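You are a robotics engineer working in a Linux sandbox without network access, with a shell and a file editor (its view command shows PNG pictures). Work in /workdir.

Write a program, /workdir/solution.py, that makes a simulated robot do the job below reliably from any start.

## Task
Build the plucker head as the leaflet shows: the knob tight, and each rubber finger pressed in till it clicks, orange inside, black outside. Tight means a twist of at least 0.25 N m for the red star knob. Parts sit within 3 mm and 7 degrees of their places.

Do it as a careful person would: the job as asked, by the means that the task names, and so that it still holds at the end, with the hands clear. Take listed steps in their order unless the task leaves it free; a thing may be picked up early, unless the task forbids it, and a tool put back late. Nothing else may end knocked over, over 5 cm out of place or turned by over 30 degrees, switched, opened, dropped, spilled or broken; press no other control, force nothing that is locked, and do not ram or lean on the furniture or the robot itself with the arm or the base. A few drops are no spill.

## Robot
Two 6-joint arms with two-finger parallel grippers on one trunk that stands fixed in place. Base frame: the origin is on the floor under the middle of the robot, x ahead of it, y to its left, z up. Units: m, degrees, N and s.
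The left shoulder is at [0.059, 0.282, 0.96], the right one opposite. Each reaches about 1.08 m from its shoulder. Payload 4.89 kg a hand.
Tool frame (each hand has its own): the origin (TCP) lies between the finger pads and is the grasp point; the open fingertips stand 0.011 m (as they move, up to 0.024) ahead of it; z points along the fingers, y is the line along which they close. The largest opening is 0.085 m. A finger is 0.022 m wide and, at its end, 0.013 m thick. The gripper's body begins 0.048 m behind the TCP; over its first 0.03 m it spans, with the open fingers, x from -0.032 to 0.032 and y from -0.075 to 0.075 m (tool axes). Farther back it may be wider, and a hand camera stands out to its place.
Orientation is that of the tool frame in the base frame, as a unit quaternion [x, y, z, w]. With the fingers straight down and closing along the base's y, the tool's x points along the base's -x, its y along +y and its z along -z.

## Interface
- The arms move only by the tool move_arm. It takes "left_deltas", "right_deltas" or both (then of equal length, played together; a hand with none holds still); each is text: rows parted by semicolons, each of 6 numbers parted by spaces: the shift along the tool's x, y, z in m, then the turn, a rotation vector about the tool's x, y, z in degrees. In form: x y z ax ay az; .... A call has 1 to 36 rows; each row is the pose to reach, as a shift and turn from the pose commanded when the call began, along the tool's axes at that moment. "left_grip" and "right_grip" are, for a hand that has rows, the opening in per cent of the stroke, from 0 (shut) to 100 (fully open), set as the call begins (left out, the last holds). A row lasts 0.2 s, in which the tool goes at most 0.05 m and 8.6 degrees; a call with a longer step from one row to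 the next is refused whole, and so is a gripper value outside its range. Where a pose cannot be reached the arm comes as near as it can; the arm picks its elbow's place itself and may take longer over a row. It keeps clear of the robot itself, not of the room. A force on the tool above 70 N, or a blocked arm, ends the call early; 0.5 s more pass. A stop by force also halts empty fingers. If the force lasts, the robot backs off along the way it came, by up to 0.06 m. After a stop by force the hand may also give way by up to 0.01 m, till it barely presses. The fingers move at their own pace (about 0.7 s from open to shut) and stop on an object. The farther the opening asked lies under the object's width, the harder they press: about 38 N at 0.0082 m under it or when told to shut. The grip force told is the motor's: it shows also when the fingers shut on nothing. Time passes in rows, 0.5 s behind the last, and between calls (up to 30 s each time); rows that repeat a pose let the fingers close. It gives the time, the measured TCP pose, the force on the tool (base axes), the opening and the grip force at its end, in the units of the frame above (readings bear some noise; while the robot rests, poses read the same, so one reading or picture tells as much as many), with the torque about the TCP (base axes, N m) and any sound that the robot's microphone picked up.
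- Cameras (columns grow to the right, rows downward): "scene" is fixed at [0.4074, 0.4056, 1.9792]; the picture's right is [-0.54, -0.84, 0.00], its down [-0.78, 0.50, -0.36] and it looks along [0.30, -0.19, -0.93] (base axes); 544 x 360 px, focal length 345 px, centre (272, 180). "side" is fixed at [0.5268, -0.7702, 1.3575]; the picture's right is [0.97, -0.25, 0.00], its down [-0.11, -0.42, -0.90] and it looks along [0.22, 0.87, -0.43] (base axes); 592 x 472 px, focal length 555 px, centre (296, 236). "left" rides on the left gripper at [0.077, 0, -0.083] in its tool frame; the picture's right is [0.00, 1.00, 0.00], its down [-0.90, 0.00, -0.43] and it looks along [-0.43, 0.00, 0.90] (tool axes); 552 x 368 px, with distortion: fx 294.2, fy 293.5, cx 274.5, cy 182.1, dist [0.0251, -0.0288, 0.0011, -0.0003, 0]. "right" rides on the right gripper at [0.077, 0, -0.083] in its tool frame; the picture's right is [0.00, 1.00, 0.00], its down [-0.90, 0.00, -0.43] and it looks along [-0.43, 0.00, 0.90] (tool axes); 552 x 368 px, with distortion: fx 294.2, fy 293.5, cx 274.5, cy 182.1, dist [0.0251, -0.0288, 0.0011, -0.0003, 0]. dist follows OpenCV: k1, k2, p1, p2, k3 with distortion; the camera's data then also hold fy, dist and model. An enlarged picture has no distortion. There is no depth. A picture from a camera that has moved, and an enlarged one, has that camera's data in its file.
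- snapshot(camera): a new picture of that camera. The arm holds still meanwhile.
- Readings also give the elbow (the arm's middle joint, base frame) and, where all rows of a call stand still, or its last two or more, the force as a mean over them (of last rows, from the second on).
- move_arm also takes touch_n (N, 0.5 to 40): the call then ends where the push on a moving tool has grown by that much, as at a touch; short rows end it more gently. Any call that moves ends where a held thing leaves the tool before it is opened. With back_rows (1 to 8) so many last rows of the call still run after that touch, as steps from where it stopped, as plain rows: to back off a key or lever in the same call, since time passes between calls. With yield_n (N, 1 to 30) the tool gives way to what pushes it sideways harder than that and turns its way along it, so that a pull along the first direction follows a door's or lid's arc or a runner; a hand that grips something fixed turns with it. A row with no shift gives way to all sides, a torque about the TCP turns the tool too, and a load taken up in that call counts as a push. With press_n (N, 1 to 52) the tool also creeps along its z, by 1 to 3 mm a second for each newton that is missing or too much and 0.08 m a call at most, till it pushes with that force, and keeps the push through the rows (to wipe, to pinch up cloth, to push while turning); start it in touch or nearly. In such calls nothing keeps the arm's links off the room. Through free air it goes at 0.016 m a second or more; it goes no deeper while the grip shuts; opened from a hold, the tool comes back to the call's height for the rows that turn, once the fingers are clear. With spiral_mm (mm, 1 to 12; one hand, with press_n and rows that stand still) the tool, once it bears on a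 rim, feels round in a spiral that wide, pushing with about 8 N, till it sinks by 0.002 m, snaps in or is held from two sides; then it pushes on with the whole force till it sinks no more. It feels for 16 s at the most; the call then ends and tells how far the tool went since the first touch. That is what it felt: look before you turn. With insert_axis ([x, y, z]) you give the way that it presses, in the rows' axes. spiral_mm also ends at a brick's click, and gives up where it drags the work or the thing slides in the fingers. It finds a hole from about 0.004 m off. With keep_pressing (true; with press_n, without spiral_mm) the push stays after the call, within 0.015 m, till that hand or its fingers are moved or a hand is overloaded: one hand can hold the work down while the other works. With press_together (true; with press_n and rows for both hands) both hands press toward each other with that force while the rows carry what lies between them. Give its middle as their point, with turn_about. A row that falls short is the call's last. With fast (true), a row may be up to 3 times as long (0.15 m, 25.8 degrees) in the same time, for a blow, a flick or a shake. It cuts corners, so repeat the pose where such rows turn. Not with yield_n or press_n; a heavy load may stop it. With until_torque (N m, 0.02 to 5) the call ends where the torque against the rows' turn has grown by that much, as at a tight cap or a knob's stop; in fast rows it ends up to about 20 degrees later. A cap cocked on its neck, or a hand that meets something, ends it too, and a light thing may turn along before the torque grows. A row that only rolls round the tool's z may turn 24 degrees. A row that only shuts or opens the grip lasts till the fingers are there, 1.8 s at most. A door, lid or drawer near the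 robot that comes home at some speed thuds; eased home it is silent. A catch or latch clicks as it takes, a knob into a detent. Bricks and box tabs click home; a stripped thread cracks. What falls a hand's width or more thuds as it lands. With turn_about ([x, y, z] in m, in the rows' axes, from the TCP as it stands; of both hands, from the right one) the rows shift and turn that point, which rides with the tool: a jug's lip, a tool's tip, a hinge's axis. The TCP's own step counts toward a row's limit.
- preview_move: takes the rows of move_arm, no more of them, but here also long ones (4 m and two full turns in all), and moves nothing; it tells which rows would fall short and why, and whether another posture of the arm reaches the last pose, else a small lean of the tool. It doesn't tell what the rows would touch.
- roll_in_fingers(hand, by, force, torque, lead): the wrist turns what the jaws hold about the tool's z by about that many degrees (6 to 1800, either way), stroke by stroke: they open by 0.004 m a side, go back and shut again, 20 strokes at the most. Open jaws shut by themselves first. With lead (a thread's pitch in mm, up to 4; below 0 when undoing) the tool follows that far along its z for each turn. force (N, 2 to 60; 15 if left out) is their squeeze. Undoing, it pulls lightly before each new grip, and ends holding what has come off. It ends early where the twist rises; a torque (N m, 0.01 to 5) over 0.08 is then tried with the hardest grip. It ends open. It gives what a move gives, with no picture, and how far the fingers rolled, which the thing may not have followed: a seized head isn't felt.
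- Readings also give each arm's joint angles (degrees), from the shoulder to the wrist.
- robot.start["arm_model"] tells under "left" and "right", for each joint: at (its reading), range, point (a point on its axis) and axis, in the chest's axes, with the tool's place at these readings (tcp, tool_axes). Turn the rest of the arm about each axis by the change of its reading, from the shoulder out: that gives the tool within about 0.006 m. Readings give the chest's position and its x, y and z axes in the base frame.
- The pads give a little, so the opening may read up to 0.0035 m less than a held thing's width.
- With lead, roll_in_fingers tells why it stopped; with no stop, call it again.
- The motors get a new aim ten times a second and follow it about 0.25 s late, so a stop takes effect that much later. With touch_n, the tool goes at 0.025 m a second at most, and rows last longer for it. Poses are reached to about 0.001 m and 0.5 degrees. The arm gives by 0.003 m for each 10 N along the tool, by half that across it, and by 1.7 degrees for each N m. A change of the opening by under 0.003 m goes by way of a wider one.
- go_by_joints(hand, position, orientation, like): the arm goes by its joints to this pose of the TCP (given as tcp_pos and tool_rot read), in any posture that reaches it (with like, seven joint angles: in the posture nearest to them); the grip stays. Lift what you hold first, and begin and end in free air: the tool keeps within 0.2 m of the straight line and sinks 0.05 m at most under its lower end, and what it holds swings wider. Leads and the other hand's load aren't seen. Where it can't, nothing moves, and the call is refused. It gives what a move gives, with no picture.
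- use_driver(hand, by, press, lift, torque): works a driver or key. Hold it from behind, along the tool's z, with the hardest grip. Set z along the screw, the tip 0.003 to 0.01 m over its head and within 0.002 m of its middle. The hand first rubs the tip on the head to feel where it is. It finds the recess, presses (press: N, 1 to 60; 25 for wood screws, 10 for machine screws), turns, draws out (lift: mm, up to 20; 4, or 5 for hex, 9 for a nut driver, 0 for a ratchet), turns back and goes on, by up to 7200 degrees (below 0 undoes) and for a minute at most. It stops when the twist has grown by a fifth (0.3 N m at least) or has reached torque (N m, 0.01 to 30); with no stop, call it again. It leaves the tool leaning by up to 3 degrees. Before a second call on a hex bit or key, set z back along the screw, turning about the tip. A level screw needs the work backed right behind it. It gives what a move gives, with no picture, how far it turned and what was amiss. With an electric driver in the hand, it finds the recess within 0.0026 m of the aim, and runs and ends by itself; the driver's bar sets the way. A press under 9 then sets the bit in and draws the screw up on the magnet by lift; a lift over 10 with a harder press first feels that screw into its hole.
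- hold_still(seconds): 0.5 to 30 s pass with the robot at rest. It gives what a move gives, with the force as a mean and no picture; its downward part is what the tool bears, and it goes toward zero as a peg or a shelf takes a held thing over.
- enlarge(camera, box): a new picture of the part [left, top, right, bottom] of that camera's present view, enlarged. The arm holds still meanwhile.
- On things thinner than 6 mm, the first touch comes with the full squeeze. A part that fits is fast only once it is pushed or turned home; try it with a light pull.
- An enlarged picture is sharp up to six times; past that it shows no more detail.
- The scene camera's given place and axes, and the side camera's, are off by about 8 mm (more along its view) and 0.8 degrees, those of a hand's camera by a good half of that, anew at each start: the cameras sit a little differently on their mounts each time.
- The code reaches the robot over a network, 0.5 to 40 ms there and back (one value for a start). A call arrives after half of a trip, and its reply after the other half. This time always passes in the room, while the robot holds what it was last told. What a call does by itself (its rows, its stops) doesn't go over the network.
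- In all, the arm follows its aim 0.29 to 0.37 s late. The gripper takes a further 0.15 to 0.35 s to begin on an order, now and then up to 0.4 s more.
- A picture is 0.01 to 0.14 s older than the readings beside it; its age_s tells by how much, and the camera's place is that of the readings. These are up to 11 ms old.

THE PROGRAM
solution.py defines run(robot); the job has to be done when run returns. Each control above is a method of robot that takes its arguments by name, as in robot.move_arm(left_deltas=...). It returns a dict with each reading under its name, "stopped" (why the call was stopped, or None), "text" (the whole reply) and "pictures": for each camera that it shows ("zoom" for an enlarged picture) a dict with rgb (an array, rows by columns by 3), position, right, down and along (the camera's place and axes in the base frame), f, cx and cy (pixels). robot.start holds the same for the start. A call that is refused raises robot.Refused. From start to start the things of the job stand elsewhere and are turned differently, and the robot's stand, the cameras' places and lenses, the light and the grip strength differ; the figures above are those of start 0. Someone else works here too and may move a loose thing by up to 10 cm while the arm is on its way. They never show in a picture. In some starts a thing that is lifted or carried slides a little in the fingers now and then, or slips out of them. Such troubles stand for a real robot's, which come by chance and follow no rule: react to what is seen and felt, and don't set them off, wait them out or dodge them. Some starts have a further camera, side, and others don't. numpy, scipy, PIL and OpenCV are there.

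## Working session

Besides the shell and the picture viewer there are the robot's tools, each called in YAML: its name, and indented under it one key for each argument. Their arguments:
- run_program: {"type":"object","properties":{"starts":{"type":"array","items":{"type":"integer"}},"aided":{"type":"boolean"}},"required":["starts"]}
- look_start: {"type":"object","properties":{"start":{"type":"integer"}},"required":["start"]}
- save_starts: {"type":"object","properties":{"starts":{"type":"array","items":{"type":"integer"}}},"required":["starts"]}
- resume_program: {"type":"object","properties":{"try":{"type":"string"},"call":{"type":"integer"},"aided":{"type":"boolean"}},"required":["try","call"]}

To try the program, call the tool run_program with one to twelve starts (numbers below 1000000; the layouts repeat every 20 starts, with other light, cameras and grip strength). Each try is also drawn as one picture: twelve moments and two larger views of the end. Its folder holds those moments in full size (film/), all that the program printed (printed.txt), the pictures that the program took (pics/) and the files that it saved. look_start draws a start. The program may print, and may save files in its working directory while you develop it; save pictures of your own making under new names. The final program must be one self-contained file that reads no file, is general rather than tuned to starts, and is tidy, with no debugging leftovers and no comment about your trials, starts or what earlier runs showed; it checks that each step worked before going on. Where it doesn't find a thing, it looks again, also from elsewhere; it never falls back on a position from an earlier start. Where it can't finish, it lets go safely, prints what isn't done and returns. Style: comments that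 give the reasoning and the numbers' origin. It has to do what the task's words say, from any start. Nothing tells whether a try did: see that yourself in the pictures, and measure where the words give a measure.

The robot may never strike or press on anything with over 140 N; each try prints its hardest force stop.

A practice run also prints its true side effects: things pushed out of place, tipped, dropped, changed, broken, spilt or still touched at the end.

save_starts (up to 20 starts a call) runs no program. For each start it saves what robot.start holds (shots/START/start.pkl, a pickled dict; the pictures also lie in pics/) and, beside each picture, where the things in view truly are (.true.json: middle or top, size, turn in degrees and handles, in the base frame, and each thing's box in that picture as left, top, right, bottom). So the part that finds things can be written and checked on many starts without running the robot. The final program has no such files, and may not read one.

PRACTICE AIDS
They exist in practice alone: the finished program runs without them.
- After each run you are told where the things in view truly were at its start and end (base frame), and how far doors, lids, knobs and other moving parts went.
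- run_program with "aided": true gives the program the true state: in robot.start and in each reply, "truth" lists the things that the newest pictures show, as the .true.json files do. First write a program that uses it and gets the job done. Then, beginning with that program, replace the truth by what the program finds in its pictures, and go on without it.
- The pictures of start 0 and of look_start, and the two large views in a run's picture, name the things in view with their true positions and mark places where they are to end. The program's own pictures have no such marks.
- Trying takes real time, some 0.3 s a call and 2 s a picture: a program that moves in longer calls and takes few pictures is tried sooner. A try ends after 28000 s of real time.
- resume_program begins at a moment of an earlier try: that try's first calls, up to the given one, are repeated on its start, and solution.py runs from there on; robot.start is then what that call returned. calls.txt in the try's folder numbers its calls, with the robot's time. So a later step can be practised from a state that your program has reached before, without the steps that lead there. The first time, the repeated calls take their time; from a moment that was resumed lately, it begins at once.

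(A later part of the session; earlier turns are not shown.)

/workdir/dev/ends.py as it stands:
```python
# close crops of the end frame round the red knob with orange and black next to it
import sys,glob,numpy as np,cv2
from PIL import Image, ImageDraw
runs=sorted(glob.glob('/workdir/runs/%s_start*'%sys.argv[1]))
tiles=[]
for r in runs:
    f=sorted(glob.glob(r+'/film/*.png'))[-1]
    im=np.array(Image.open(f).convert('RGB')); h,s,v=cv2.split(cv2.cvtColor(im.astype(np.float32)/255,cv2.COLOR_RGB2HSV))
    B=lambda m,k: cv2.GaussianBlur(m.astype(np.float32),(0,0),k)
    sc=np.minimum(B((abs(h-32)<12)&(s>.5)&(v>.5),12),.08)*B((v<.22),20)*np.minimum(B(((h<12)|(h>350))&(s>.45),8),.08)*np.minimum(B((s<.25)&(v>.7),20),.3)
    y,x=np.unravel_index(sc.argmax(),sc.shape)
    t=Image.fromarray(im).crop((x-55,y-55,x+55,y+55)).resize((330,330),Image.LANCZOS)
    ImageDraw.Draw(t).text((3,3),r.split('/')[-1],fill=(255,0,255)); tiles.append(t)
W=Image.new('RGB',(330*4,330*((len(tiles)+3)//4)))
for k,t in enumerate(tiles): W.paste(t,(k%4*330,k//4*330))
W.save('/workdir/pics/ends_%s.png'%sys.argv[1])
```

run_program:
  starts: [589,590,591,592,593,594,595,596,598,599]

```text
start 589: the program ran to its end; ended at 849 s after 405 calls; force stops 0; side effects: none; picture: runs/069_start589/film.png
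truly, at the start (base frame, m): plucker hub middle [0.798, 0.119, 0.891], turned 10.0 degrees; blue seal ring middle [0.687, 0.46, 0.85], turned -90.0 degrees; white finger plate middle [0.832, 0.375, 0.859], turned -70.0 degrees; brass washer middle [0.627, 0.412, 0.844], turned -2.0 degrees; red star knob middle [0.633, 0.31, 0.853], turned 10.0 degrees; black rubber finger middle [0.713, -0.01, 0.888], turned -83.0 degrees; black rubber finger middle [0.813, -0.406, 0.888], turned 78.0 degrees; black rubber finger middle [0.628, -0.082, 0.888], turned 2.0 degrees; black rubber finger middle [0.812, -0.042, 0.888], turned 20.0 degrees; black rubber finger middle [0.705, -0.439, 0.888], turned -166.0 degrees; black rubber finger middle [0.668, 0.056, 0.888], turned -15.0 degrees; black rubber finger middle [0.824, -0.19, 0.894], turned -90.0 degrees; black rubber finger middle [0.824, -0.25, 0.894], turned -90.0 degrees; orange rubber finger middle [0.737, -0.063, 0.888], turned -2.0 degrees; orange rubber finger middle [0.637, -0.337, 0.888], turned 177.0 degrees; orange rubber finger middle [0.762, -0.25, 0.894], turned -90.0 degrees
truly, at the end (base frame, m): plucker hub middle [0.798, 0.119, 0.891], turned 10.0 degrees; blue seal ring middle [0.799, 0.119, 0.882], turned -150.0 degrees; white finger plate middle [0.798, 0.118, 0.903], turned -80.0 degrees; brass washer middle [0.799, 0.119, 0.923], turned -18.0 degrees; red star knob middle [0.798, 0.119, 0.938], turned -42.0 degrees; black rubber finger middle [0.839, 0.053, 0.939], turned -76.0 degrees; black rubber finger middle [0.723, 0.135, 0.939], turned 77.0 degrees; black rubber finger middle [0.873, 0.102, 0.939], turned 2.0 degrees; black rubber finger middle [0.863, 0.16, 0.939], turned 95.0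 degrees; black rubber finger middle [0.733, 0.077, 0.939], turned -122.0 degrees; black rubber finger middle [0.815, 0.194, 0.939], turned 23.0 degrees; black rubber finger middle [0.757, 0.183, 0.939], turned -67.0 degrees; black rubber finger middle [0.781, 0.043, 0.939], turned -67.0 degrees; orange rubber finger middle [0.843, 0.126, 0.939], turned 5.0 degrees; orange rubber finger middle [0.753, 0.11, 0.939], turned -138.0 degrees; orange rubber finger middle [0.79, 0.164, 0.939], turned -60.0 degrees
The plucker head is built.

start 590: the program ran to its end; ended at 960 s after 459 calls; force stops 0; side effects: none; picture: runs/069_start590/film.png
truly, at the start (base frame, m): plucker hub middle [0.704, -0.01, 0.891], turned -78.0 degrees; blue seal ring middle [0.776, 0.464, 0.846], turned -126.0 degrees; white finger plate middle [0.832, 0.275, 0.859], turned -70.0 degrees; brass washer middle [0.62, 0.211, 0.844], turned 152.0 degrees; red star knob middle [0.687, 0.193, 0.854], turned -90.0 degrees; black rubber finger middle [0.697, -0.231, 0.894], turned -78.0 degrees; black rubber finger middle [0.839, -0.464, 0.888], turned 39.0 degrees; black rubber finger middle [0.638, -0.397, 0.888], turned -17.0 degrees; black rubber finger middle [0.765, -0.142, 0.888], turned 64.0 degrees; black rubber finger middle [0.934, -0.336, 0.855], turned -76.0 degrees; black rubber finger middle [0.847, -0.074, 0.888], turned -56.0 degrees; black rubber finger middle [0.83, -0.264, 0.894], turned -78.0 degrees; black rubber finger middle [0.894, -0.148, 0.859], turned 115.0 degrees; orange rubber finger middle [0.624, -0.222, 0.888], turned -80.0 degrees; orange rubber finger middle [0.847, 0.061, 0.888], turned -98.0 degrees; orange rubber finger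 middle [0.63, -0.323, 0.888], turned 155.0 degrees
truly, at the end (base frame, m): plucker hub middle [0.704, -0.01, 0.891], turned -78.0 degrees; blue seal ring middle [0.704, -0.01, 0.882], turned 166.0 degrees; white finger plate middle [0.704, -0.01, 0.903], turned -78.0 degrees; brass washer middle [0.705, -0.01, 0.923], turned 141.0 degrees; red star knob middle [0.704, -0.01, 0.938], turned -148.0 degrees; black rubber finger middle [0.66, 0.053, 0.939], turned -70.0 degrees; black rubber finger middle [0.641, -0.055, 0.939], turned 99.0 degrees; black rubber finger middle [0.748, -0.074, 0.939], turned -2.0 degrees; black rubber finger middle [0.691, -0.086, 0.939], turned 65.0 degrees; black rubber finger middle [0.78, -0.024, 0.939], turned -37.0 degrees; black rubber finger middle [0.767, 0.034, 0.939], turned -18.0 degrees; black rubber finger middle [0.717, 0.065, 0.939], turned -48.0 degrees; black rubber finger middle [0.628, 0.003, 0.939], turned 124.0 degrees; orange rubber finger middle [0.659, -0.02, 0.939], turned -66.0 degrees; orange rubber finger middle [0.749, -0.001, 0.939], turned -105.0 degrees; orange rubber finger middle [0.714, -0.055, 0.939], turned 171.0 degrees
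The plucker head is built.

start 591: the program ran to its end; ended at 942 s after 464 calls; force stops 0; side effects: none; picture: runs/069_start591/film.png
truly, at the start (base frame, m): plucker hub middle [0.838, 0.138, 0.891], turned 82.0 degrees; blue seal ring middle [0.737, 0.51, 0.85], turned -90.0 degrees; white finger plate middle [0.882, 0.425, 0.859], turned -70.0 degrees; brass washer middle [0.897, 0.622, 0.844], turned 30.0 degrees; red star knob middle [0.682, 0.351, 0.853], turned -166.0 degrees; black rubber finger middle [0.689, 0.024, 0.888], turned 178.0 degrees; black rubber finger middle [0.68, -0.169, 0.888], turned -122.0 degrees; black rubber finger middle [0.679, -0.277, 0.888], turned 15.0 degrees; black rubber finger middle [0.96, -0.279, 0.855], turned 102.0 degrees; black rubber finger middle [0.888, -0.337, 0.888], turned -98.0 degrees; black rubber finger middle [0.689, -0.353, 0.888], turned 96.0 degrees; black rubber finger middle [0.874, -0.14, 0.894], turned -90.0 degrees; black rubber finger middle [0.915, 0.004, 0.854], turned -22.0 degrees; orange rubber finger middle [0.825, -0.395, 0.888], turned 109.0 degrees; orange rubber finger middle [0.835, -0.014, 0.888], turned -80.0 degrees; orange rubber finger middle [0.678, -0.082, 0.888], turned 107.0 degrees
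truly, at the end (base frame, m): plucker hub middle [0.838, 0.138, 0.891], turned 82.0 degrees; blue seal ring middle [0.838, 0.137, 0.882], turned 127.0 degrees; white finger plate middle [0.838, 0.138, 0.903], turned -98.0 degrees; brass washer middle [0.839, 0.138, 0.923], turned 1.0 degrees; red star knob middle [0.838, 0.138, 0.938], turned 147.0 degrees; black rubber finger middle [0.857, 0.064, 0.939], turned 170.0 degrees; black rubber finger middle [0.877, 0.204, 0.939], turned -69.0 degrees; black rubber finger middle [0.905, 0.099, 0.939], turned -8.0 degrees; black rubber finger middle [0.772, 0.177, 0.939], turned 87.0 degrees; black rubber finger middle [0.764, 0.119, 0.939], turned -68.0 degrees; black rubber finger middle [0.799, 0.072, 0.939], turned 126.0 degrees; black rubber finger middle [0.913, 0.157, 0.939], turned -15.0 degrees; black rubber finger middle [0.819, 0.213, 0.939], turned -38.0 degrees; orange rubber finger middle [0.793, 0.145, 0.939], turned 146.0 degrees; orange rubber finger middle [0.884, 0.132, 0.939], turned -65.0 degrees; orange rubber finger middle [0.845, 0.184, 0.939], turned 129.0 degrees
The plucker head is built.

start 592: the program ran to its end; ended at 928 s after 446 calls; force stops 0; side effects: none; picture: runs/069_start592/film.png
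truly, at the start (base frame, m): plucker hub middle [0.758, 0.092, 0.891], turned -103.0 degrees; blue seal ring middle [0.689, 0.456, 0.85], turned -90.0 degrees; white finger plate middle [0.834, 0.371, 0.859], turned -70.0 degrees; brass washer middle [0.696, 0.553, 0.844], turned -56.0 degrees; red star knob middle [0.669, 0.31, 0.855], turned -14.0 degrees; black rubber finger middle [0.7, -0.13, 0.894], turned -90.0 degrees; black rubber finger middle [0.645, -0.05, 0.888], turned -137.0 degrees; black rubber finger middle [0.643, -0.317, 0.888], turned 132.0 degrees; black rubber finger middle [0.644, -0.125, 0.888], turned -107.0 degrees; black rubber finger middle [0.783, -0.448, 0.888], turned 154.0 degrees; black rubber finger middle [0.785, -0.048, 0.888], turned -17.0 degrees; black rubber finger middle [0.621, -0.258, 0.888], turned 2.0 degrees; black rubber finger middle [0.91, -0.184, 0.855], turned 91.0 degrees; orange rubber finger middle [0.698, -0.066, 0.888], turned 117.0 degrees; orange rubber finger middle [0.625, 0.065, 0.888], turned 105.0 degrees; orange rubber finger middle [0.802, -0.387, 0.888], turned -19.0 degrees
truly, at the end (base frame, m): plucker hub middle [0.758, 0.092, 0.891], turned -103.0 degrees; blue seal ring middle [0.759, 0.092, 0.882], turned -143.0 degrees; white finger plate middle [0.759, 0.092, 0.903], turned -103.0 degrees; brass washer middle [0.759, 0.092, 0.923], turned -117.0 degrees; red star knob middle [0.758, 0.092, 0.938], turned -74.0 degrees; black rubber finger middle [0.771, 0.016, 0.939], turned -97.0 degrees; black rubber finger middle [0.746, 0.168, 0.939], turned -117.0 degrees; black rubber finger middle [0.714, 0.03, 0.939], turned 155.0 degrees; black rubber finger middle [0.803, 0.155, 0.939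], turned -70.0 degrees; black rubber finger middle [0.683, 0.08, 0.939], turned -161.0 degrees; black rubber finger middle [0.835, 0.105, 0.939], turned 5.0 degrees; black rubber finger middle [0.821, 0.048, 0.939], turned -13.0 degrees; black rubber finger middle [0.696, 0.137, 0.939], turned 130.0 degrees; orange rubber finger middle [0.803, 0.082, 0.939], turned 132.0 degrees; orange rubber finger middle [0.769, 0.137, 0.939], turned 113.0 degrees; orange rubber finger middle [0.714, 0.103, 0.939], turned 19.0 degrees
The plucker head is built.

start 593: the program ran to its end; ended at 960 s after 442 calls; force stops 0; side effects: none; picture: runs/069_start593/film.png
truly, at the start (base frame, m): plucker hub middle [0.819, 0.093, 0.891], turned 81.0 degrees; blue seal ring middle [0.725, 0.489, 0.85], turned -92.0 degrees; white finger plate middle [0.867, 0.399, 0.859], turned -72.0 degrees; brass washer middle [0.719, 0.404, 0.848], turned -92.0 degrees; red star knob middle [0.676, 0.199, 0.85], turned 82.0 degrees; black rubber finger middle [0.672, -0.265, 0.888], turned 3.0 degrees; black rubber finger middle [0.679, -0.206, 0.888], turned 120.0 degrees; black rubber finger middle [0.945, -0.129, 0.882], turned 41.0 degrees; black rubber finger middle [0.765, -0.389, 0.888], turned 129.0 degrees; black rubber finger middle [0.726, -0.062, 0.888], turned 20.0 degrees; black rubber finger middle [0.674, -0.039, 0.888], turned 166.0 degrees; black rubber finger middle [0.812, -0.034, 0.888], turned 160.0 degrees; black rubber finger middle [0.874, -0.25, 0.894], turned -90.0 degrees; orange rubber finger middle [0.689, 0.089, 0.888], turned -68.0 degrees; orange rubber finger middle [0.703, -0.389, 0.888], turned 172.0 degrees; orange rubber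 finger middle [0.675, -0.137, 0.888], turned 66.0 degrees
truly, at the end (base frame, m): plucker hub middle [0.819, 0.094, 0.891], turned 81.0 degrees; blue seal ring middle [0.819, 0.094, 0.882], turned -144.0 degrees; white finger plate middle [0.819, 0.094, 0.903], turned -98.0 degrees; brass washer middle [0.819, 0.094, 0.923], turned -114.0 degrees; red star knob middle [0.819, 0.094, 0.938], turned 39.0 degrees; black rubber finger middle [0.885, 0.055, 0.939], turned 1.0 degrees; black rubber finger middle [0.838, 0.019, 0.939], turned 113.0 degrees; black rubber finger middle [0.8, 0.169, 0.939], turned 14.0 degrees; black rubber finger middle [0.744, 0.075, 0.939], turned 167.0 degrees; black rubber finger middle [0.858, 0.16, 0.939], turned 68.0 degrees; black rubber finger middle [0.753, 0.133, 0.939], turned 156.0 degrees; black rubber finger middle [0.894, 0.113, 0.939], turned 160.0 degrees; black rubber finger middle [0.78, 0.028, 0.939], turned -67.0 degrees; orange rubber finger middle [0.825, 0.139, 0.939], turned -61.0 degrees; orange rubber finger middle [0.773, 0.1, 0.939], turned -150.0 degrees; orange rubber finger middle [0.865, 0.087, 0.939], turned 80.0 degrees
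The plucker head is built.

start 594: the program ran to its end; ended at 957 s after 463 calls; force stops 0; side effects: none; picture: runs/069_start594/film.png
truly, at the start (base frame, m): plucker hub middle [0.816, 0.154, 0.891], turned -77.0 degrees; blue seal ring middle [0.655, 0.239, 0.846], turned -90.0 degrees; white finger plate middle [0.832, 0.425, 0.859], turned -70.0 degrees; brass washer middle [0.684, 0.425, 0.848], turned -90.0 degrees; red star knob middle [0.687, 0.343, 0.854], turned -90.0 degrees; black rubber finger middle [0.763, -0.022, 0.888], turned -8.0 degrees; black rubber finger middle [0.639, -0.031, 0.888], turned 10.0 degrees; black rubber finger middle [0.7, -0.26, 0.894], turned -90.0 degrees; black rubber finger middle [0.667, 0.015, 0.888], turned 173.0 degrees; black rubber finger middle [0.647, -0.333, 0.888], turned -107.0 degrees; black rubber finger middle [0.627, -0.209, 0.888], turned 109.0 degrees; black rubber finger middle [0.91, -0.165, 0.855], turned -96.0 degrees; black rubber finger middle [0.829, 0.023, 0.888], turned -89.0 degrees; orange rubber finger middle [0.629, -0.284, 0.888], turned -70.0 degrees; orange rubber finger middle [0.676, 0.097, 0.888], turned 145.0 degrees; orange rubber finger middle [0.715, -0.33, 0.888], turned -141.0 degrees
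truly, at the end (base frame, m): plucker hub middle [0.816, 0.154, 0.891], turned -77.0 degrees; blue seal ring middle [0.816, 0.154, 0.882], turned -128.0 degrees; white finger plate middle [0.816, 0.153, 0.903], turned -77.0 degrees; brass washer middle [0.817, 0.154, 0.923], turned -106.0 degrees; red star knob middle [0.816, 0.154, 0.938], turned -133.0 degrees; black rubber finger middle [0.892, 0.14, 0.939], turned -23.0 degrees; black rubber finger middle [0.772, 0.216, 0.939], turned 41.0 degrees; black rubber finger middle [0.879, 0.198, 0.939], turned 0.0 degrees; black rubber finger middle [0.83, 0.229, 0.939], turned -111.0 degrees; black rubber finger middle [0.753, 0.109, 0.939], turned -62.0 degrees; black rubber finger middle [0.861, 0.09, 0.939], turned 131.0 degrees; black rubber finger middle [0.741, 0.167, 0.939], turned 9.0 degrees; black rubber finger middle [0.803, 0.078, 0.939], turned -89.0 degrees; orange rubber finger middle [0.861, 0.163, 0.939], turned -40.0 degrees; orange rubber finger middle [0.806, 0.198, 0.939], turned 153.0 degrees; orange rubber finger middle [0.826, 0.109, 0.939], turned -99.0 degrees
The plucker head is built.

start 595: the program ran to its end; ended at 976 s after 480 calls; force stops 0; side effects: none; picture: runs/069_start595/film.png
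truly, at the start (base frame, m): plucker hub middle [0.784, 0.104, 0.891], turned -118.0 degrees; blue seal ring middle [0.737, 0.46, 0.85], turned -90.0 degrees; white finger plate middle [0.882, 0.375, 0.859], turned -70.0 degrees; brass washer middle [0.677, 0.385, 0.844], turned -30.0 degrees; red star knob middle [0.737, 0.293, 0.854], turned -90.0 degrees; black rubber finger middle [0.75, -0.13, 0.894], turned -90.0 degrees; black rubber finger middle [0.678, -0.093, 0.888], turned 83.0 degrees; black rubber finger middle [0.692, -0.194, 0.888], turned -144.0 degrees; black rubber finger middle [0.759, -0.061, 0.888], turned -75.0 degrees; black rubber finger middle [0.897, -0.423, 0.851], turned 156.0 degrees; black rubber finger middle [0.874, -0.13, 0.894], turned -90.0 degrees; black rubber finger middle [0.827, -0.426, 0.851], turned -4.0 degrees; black rubber finger middle [0.75, -0.389, 0.888], turned 109.0 degrees; orange rubber finger middle [0.693, -0.343, 0.888], turned 2.0 degrees; orange rubber finger middle [0.895, -0.049, 0.888], turned -146.0 degrees; orange rubber finger middle [0.674, -0.253, 0.888], turned 67.0 degrees
truly, at the end (base frame, m): plucker hub middle [0.784, 0.104, 0.891], turned -118.0 degrees; blue seal ring middle [0.785, 0.105, 0.882], turned -135.0 degrees; white finger plate middle [0.784, 0.105, 0.903], turned -118.0 degrees; brass washer middle [0.784, 0.104, 0.923], turned -45.0 degrees; red star knob middle [0.784, 0.104, 0.938], turned -136.0 degrees; black rubber finger middle [0.833, 0.045, 0.939], turned -128.0 degrees; black rubber finger middle [0.777, 0.028, 0.939], turned 76.0 degrees; black rubber finger middle [0.861, 0.097, 0.939], turned -91.0 degrees; black rubber finger middle [0.844, 0.154, 0.939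], turned -53.0 degrees; black rubber finger middle [0.735, 0.164, 0.939], turned -46.0 degrees; black rubber finger middle [0.707, 0.112, 0.939], turned -67.0 degrees; black rubber finger middle [0.792, 0.181, 0.939], turned 116.0 degrees; black rubber finger middle [0.725, 0.056, 0.939], turned 139.0 degrees; orange rubber finger middle [0.762, 0.064, 0.939], turned 32.0 degrees; orange rubber finger middle [0.825, 0.083, 0.939], turned -138.0 degrees; orange rubber finger middle [0.743, 0.126, 0.939], turned 112.0 degrees
The plucker head is built.

start 596: the program ran to its end; ended at 913 s after 428 calls; force stops 0; side effects: none; picture: runs/069_start596/film.png
truly, at the start (base frame, m): plucker hub middle [0.84, 0.114, 0.891], turned -104.0 degrees; blue seal ring middle [0.787, 0.46, 0.85], turned -90.0 degrees; white finger plate middle [0.932, 0.375, 0.859], turned -70.0 degrees; brass washer middle [0.802, 0.578, 0.844], turned 2.0 degrees; red star knob middle [0.733, 0.276, 0.853], turned -121.0 degrees; black rubber finger middle [0.748, -0.365, 0.888], turned -32.0 degrees; black rubber finger middle [0.876, -0.387, 0.888], turned -172.0 degrees; black rubber finger middle [0.741, -0.033, 0.888], turned -82.0 degrees; black rubber finger middle [0.725, -0.141, 0.888], turned -36.0 degrees; black rubber finger middle [0.736, -0.289, 0.888], turned 42.0 degrees; black rubber finger middle [0.832, -0.033, 0.888], turned 107.0 degrees; black rubber finger middle [0.931, -0.026, 0.888], turned -89.0 degrees; black rubber finger middle [0.924, -0.25, 0.894], turned -90.0 degrees; orange rubber finger middle [0.743, -0.228, 0.888], turned 20.0 degrees; orange rubber finger middle [0.944, -0.406, 0.888], turned 15.0 degrees; orange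 rubber finger middle [0.801, -0.383, 0.888], turned 155.0 degrees
truly, at the end (base frame, m): plucker hub middle [0.84, 0.114, 0.891], turned -104.0 degrees; blue seal ring middle [0.84, 0.114, 0.882], turned -143.0 degrees; white finger plate middle [0.839, 0.115, 0.903], turned -104.0 degrees; brass washer middle [0.839, 0.114, 0.923], turned -31.0 degrees; red star knob middle [0.84, 0.114, 0.938], turned -175.0 degrees; black rubber finger middle [0.763, 0.104, 0.939], turned 5.0 degrees; black rubber finger middle [0.794, 0.053, 0.939], turned -127.0 degrees; black rubber finger middle [0.828, 0.191, 0.939], turned -82.0 degrees; black rubber finger middle [0.885, 0.177, 0.939], turned 17.0 degrees; black rubber finger middle [0.777, 0.161, 0.939], turned 42.0 degrees; black rubber finger middle [0.901, 0.069, 0.939], turned 40.0 degrees; black rubber finger middle [0.915, 0.127, 0.939], turned -29.0 degrees; black rubber finger middle [0.851, 0.039, 0.939], turned 0.0 degrees; orange rubber finger middle [0.85, 0.16, 0.939], turned 80.0 degrees; orange rubber finger middle [0.828, 0.07, 0.939], turned 60.0 degrees; orange rubber finger middle [0.795, 0.126, 0.939], turned -160.0 degrees
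The plucker head is built.

start 598: the program ran to its end; ended at 950 s after 462 calls; force stops 0; side effects: none; picture: runs/069_start598/film.png
truly, at the start (base frame, m): plucker hub middle [0.747, 0.07, 0.891], turned -90.0 degrees; blue seal ring middle [0.687, 0.46, 0.85], turned -90.0 degrees; white finger plate middle [0.832, 0.375, 0.859], turned -70.0 degrees; brass washer middle [0.627, 0.363, 0.844], turned 37.0 degrees; red star knob middle [0.728, 0.198, 0.85], turned -86.0 degrees; black rubber finger middle [0.638, -0.045, 0.888], turned 132.0 degrees; black rubber finger middle [0.63, -0.255, 0.888], turned 86.0 degrees; black rubber finger middle [0.873, -0.038, 0.851], turned 144.0 degrees; black rubber finger middle [0.763, -0.072, 0.888], turned -133.0 degrees; black rubber finger middle [0.629, -0.142, 0.888], turned 117.0 degrees; black rubber finger middle [0.629, 0.125, 0.888], turned -117.0 degrees; black rubber finger middle [0.829, -0.204, 0.894], turned -102.0 degrees; black rubber finger middle [0.757, -0.373, 0.888], turned 47.0 degrees; orange rubber finger middle [0.825, -0.044, 0.889], turned 44.0 degrees; orange rubber finger middle [0.849, -0.398, 0.888], turned 72.0 degrees; orange rubber finger middle [0.707, -0.364, 0.888], turned 2.0 degrees
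truly, at the end (base frame, m): plucker hub middle [0.747, 0.07, 0.891], turned -90.0 degrees; blue seal ring middle [0.747, 0.07, 0.882], turned -143.0 degrees; white finger plate middle [0.748, 0.069, 0.903], turned -90.0 degrees; brass washer middle [0.747, 0.071, 0.923], turned 21.0 degrees; red star knob middle [0.747, 0.07, 0.938], turned -73.0 degrees; black rubber finger middle [0.819, 0.04, 0.939], turned 117.0 degrees; black rubber finger middle [0.676, 0.04, 0.939], turned 117.0 degrees; black rubber finger middle [0.718, 0.141, 0.939], turned 23.0 degrees; black rubber finger middle [0.819, 0.099, 0.939], turned -104.0 degrees; black rubber finger middle [0.777, -0.002, 0.939], turned 132.0 degrees; black rubber finger middle [0.777, 0.14, 0.939], turned -102.0 degrees; black rubber finger middle [0.677, 0.099, 0.939], turned -124.0 degrees; black rubber finger middle [0.718, -0.002, 0.939], turned 70.0 degrees; orange rubber finger middle [0.748, 0.115, 0.939], turned 60.0 degrees; orange rubber finger middle [0.702, 0.07, 0.939], turned 109.0 degrees; orange rubber finger middle [0.747, 0.023, 0.939], turned 32.0 degrees
The plucker head is built.

start 599: the program ran to its end; ended at 1202 s after 507 calls; force stops 0; side effects: none; picture: runs/069_start599/film.png
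truly, at the start (base frame, m): plucker hub middle [0.747, 0.02, 0.891], turned -90.0 degrees; blue seal ring middle [0.704, 0.521, 0.846], turned -148.0 degrees; white finger plate middle [0.832, 0.325, 0.859], turned -70.0 degrees; brass washer middle [0.648, 0.341, 0.849], turned -150.0 degrees; red star knob middle [0.63, 0.193, 0.853], turned 70.0 degrees; black rubber finger middle [0.751, -0.118, 0.888], turned 155.0 degrees; black rubber finger middle [0.624, -0.231, 0.888], turned 53.0 degrees; black rubber finger middle [0.625, -0.334, 0.888], turned -1.0 degrees; black rubber finger middle [0.67, -0.09, 0.888], turned 101.0 degrees; black rubber finger middle [0.825, -0.36, 0.894], turned 139.0 degrees; black rubber finger middle [0.816, -0.092, 0.888], turned 99.0 degrees; black rubber finger middle [0.857, 0.013, 0.888], turned 93.0 degrees; black rubber finger middle [0.824, -0.3, 0.894], turned -90.0 degrees; orange rubber finger middle [0.642, -0.158, 0.888], turned -80.0 degrees; orange rubber finger middle [0.634, -0.035, 0.888], turned 104.0 degrees; orange rubber finger middle [0.845, -0.476, 0.888], turned -43.0 degrees
truly, at the end (base frame, m): plucker hub middle [0.747, 0.02, 0.891], turned -90.0 degrees; blue seal ring middle [0.747, 0.021, 0.882], turned 169.0 degrees; white finger plate middle [0.747, 0.02, 0.903], turned -90.0 degrees; brass washer middle [0.746, 0.02, 0.923], turned 124.0 degrees; red star knob middle [0.747, 0.02, 0.938], turned 4.0 degrees; black rubber finger middle [0.777, -0.051, 0.939], turned 125.0 degrees; black rubber finger middle [0.819, -0.009, 0.939], turned 52.0 degrees; black rubber finger middle [0.676, 0.05, 0.939], turned -1.0 degrees; black rubber finger middle [0.718, 0.091, 0.939], turned 116.0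 degrees; black rubber finger middle [0.676, -0.009, 0.939], turned -176.0 degrees; black rubber finger middle [0.819, 0.05, 0.939], turned 143.0 degrees; black rubber finger middle [0.777, 0.092, 0.939], turned 101.0 degrees; black rubber finger middle [0.718, -0.051, 0.939], turned -75.0 degrees; orange rubber finger middle [0.793, 0.02, 0.939], turned -65.0 degrees; orange rubber finger middle [0.747, 0.066, 0.939], turned 96.0 degrees; orange rubber finger middle [0.748, -0.026, 0.939], turned -6.0 degrees
The plucker head is built.
```

```bash
cd /workdir; python3 dev/ends.py 068; python3 dev/ends.py 069; ls pics/ends_06[89].png
```

```text
pics/ends_068.png
pics/ends_069.png
```

View /workdir/pics/ends_068.png

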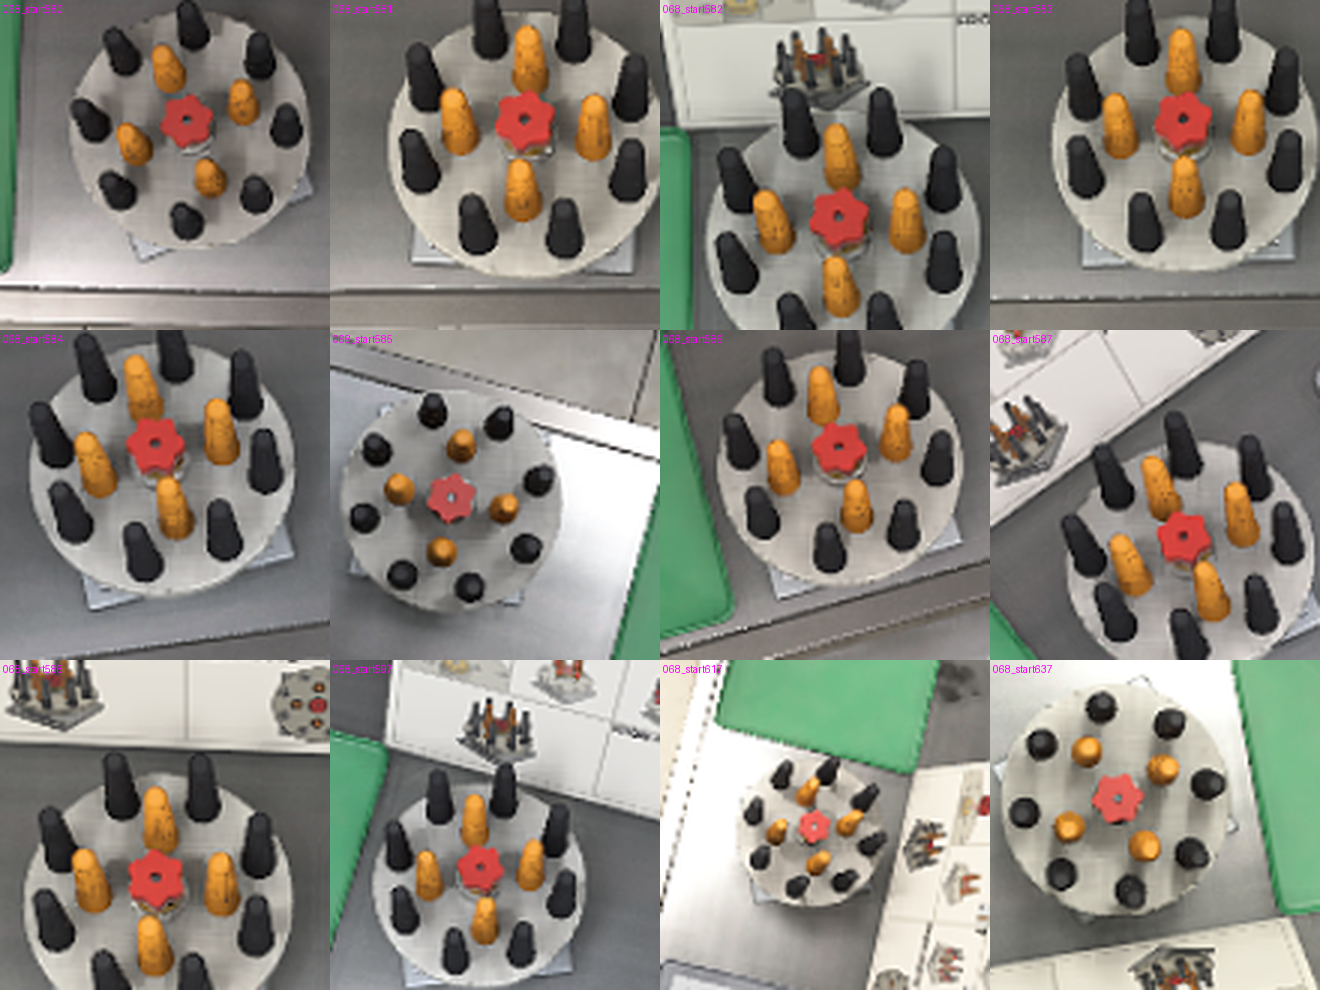

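View /workdir/pics/ends_069.png

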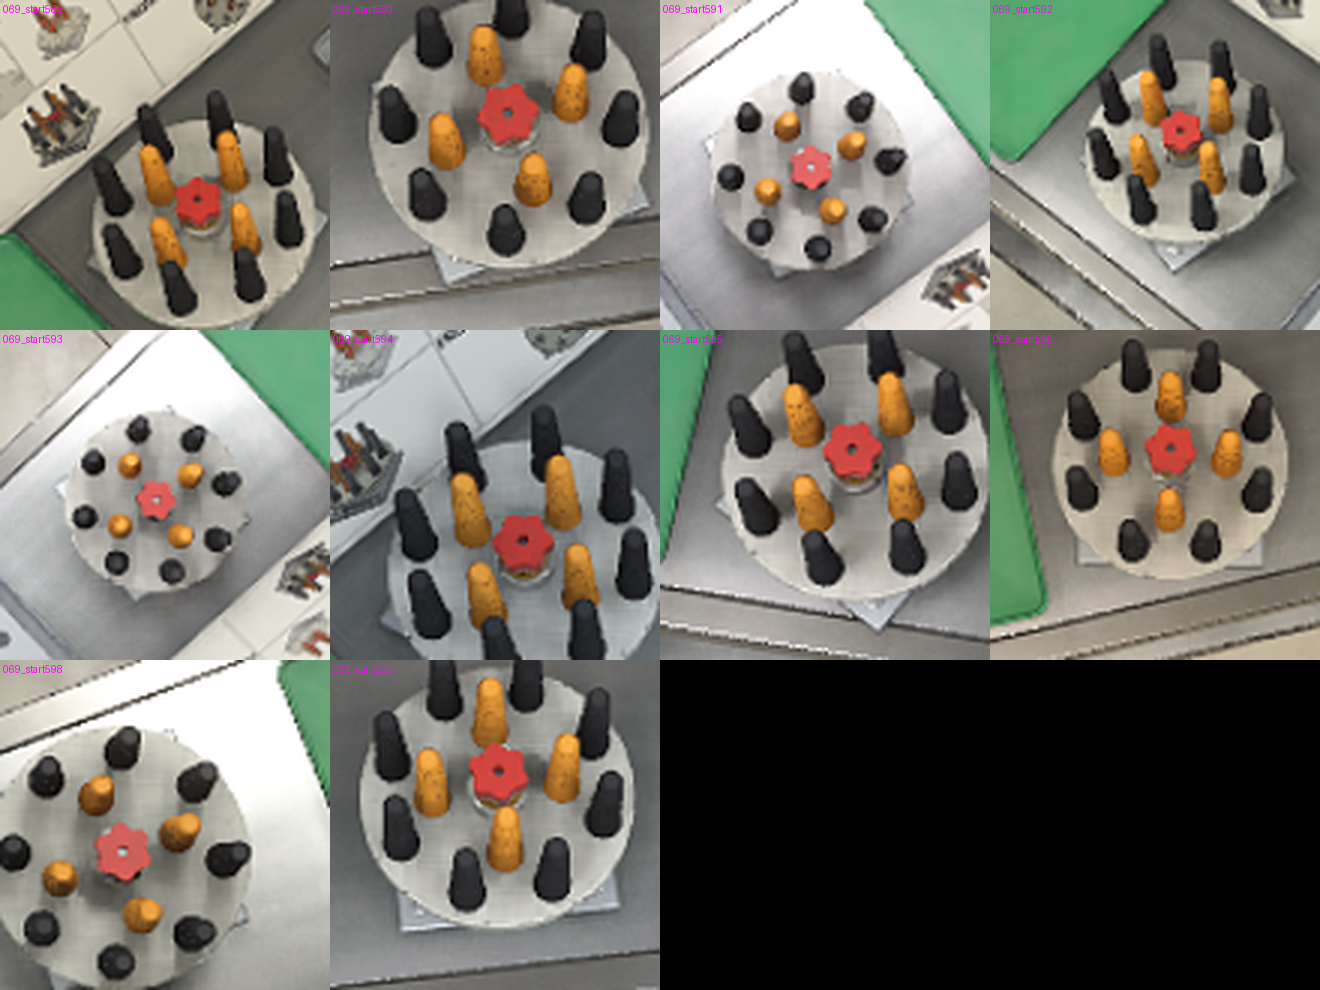

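```bash
cd /workdir; cmp solution.py runs/069_start599/solution.py && cmp solution.py runs/068_start597/solution.py && echo "delivered file = tested file"; grep -nE "DEV|truth|open\(|pickle|imwrite|\.save\(|note\(|show\(|trial|earlier run|start [0-9]" solution.py | head; grep -nE "^(import|from) " solution.py; for f in runs/06[89]_*/printed.txt; do n=$(grep -vc "is built" $f); [ $n -gt 0 ] && echo "$f: $(grep -v 'is built' $f | tr '\n' '|')"; done; grep -l "is built" runs/06[89]_*/printed.txt | wc -l
```

```text
delivered file = tested file
16:import copy
17:import itertools
19:import cv2
20:import numpy as np
21:from scipy import ndimage, optimize, signal, spatial
22:from scipy.spatial.transform import Rotation
runs/068_start580/printed.txt: the ring part is not where it was seen|the washer part left the left hand|
runs/068_start583/printed.txt: the ring part is not where it was seen|no black finger is to be seen|
runs/068_start586/printed.txt: the jaws did not close on the knob part alone|
22
```

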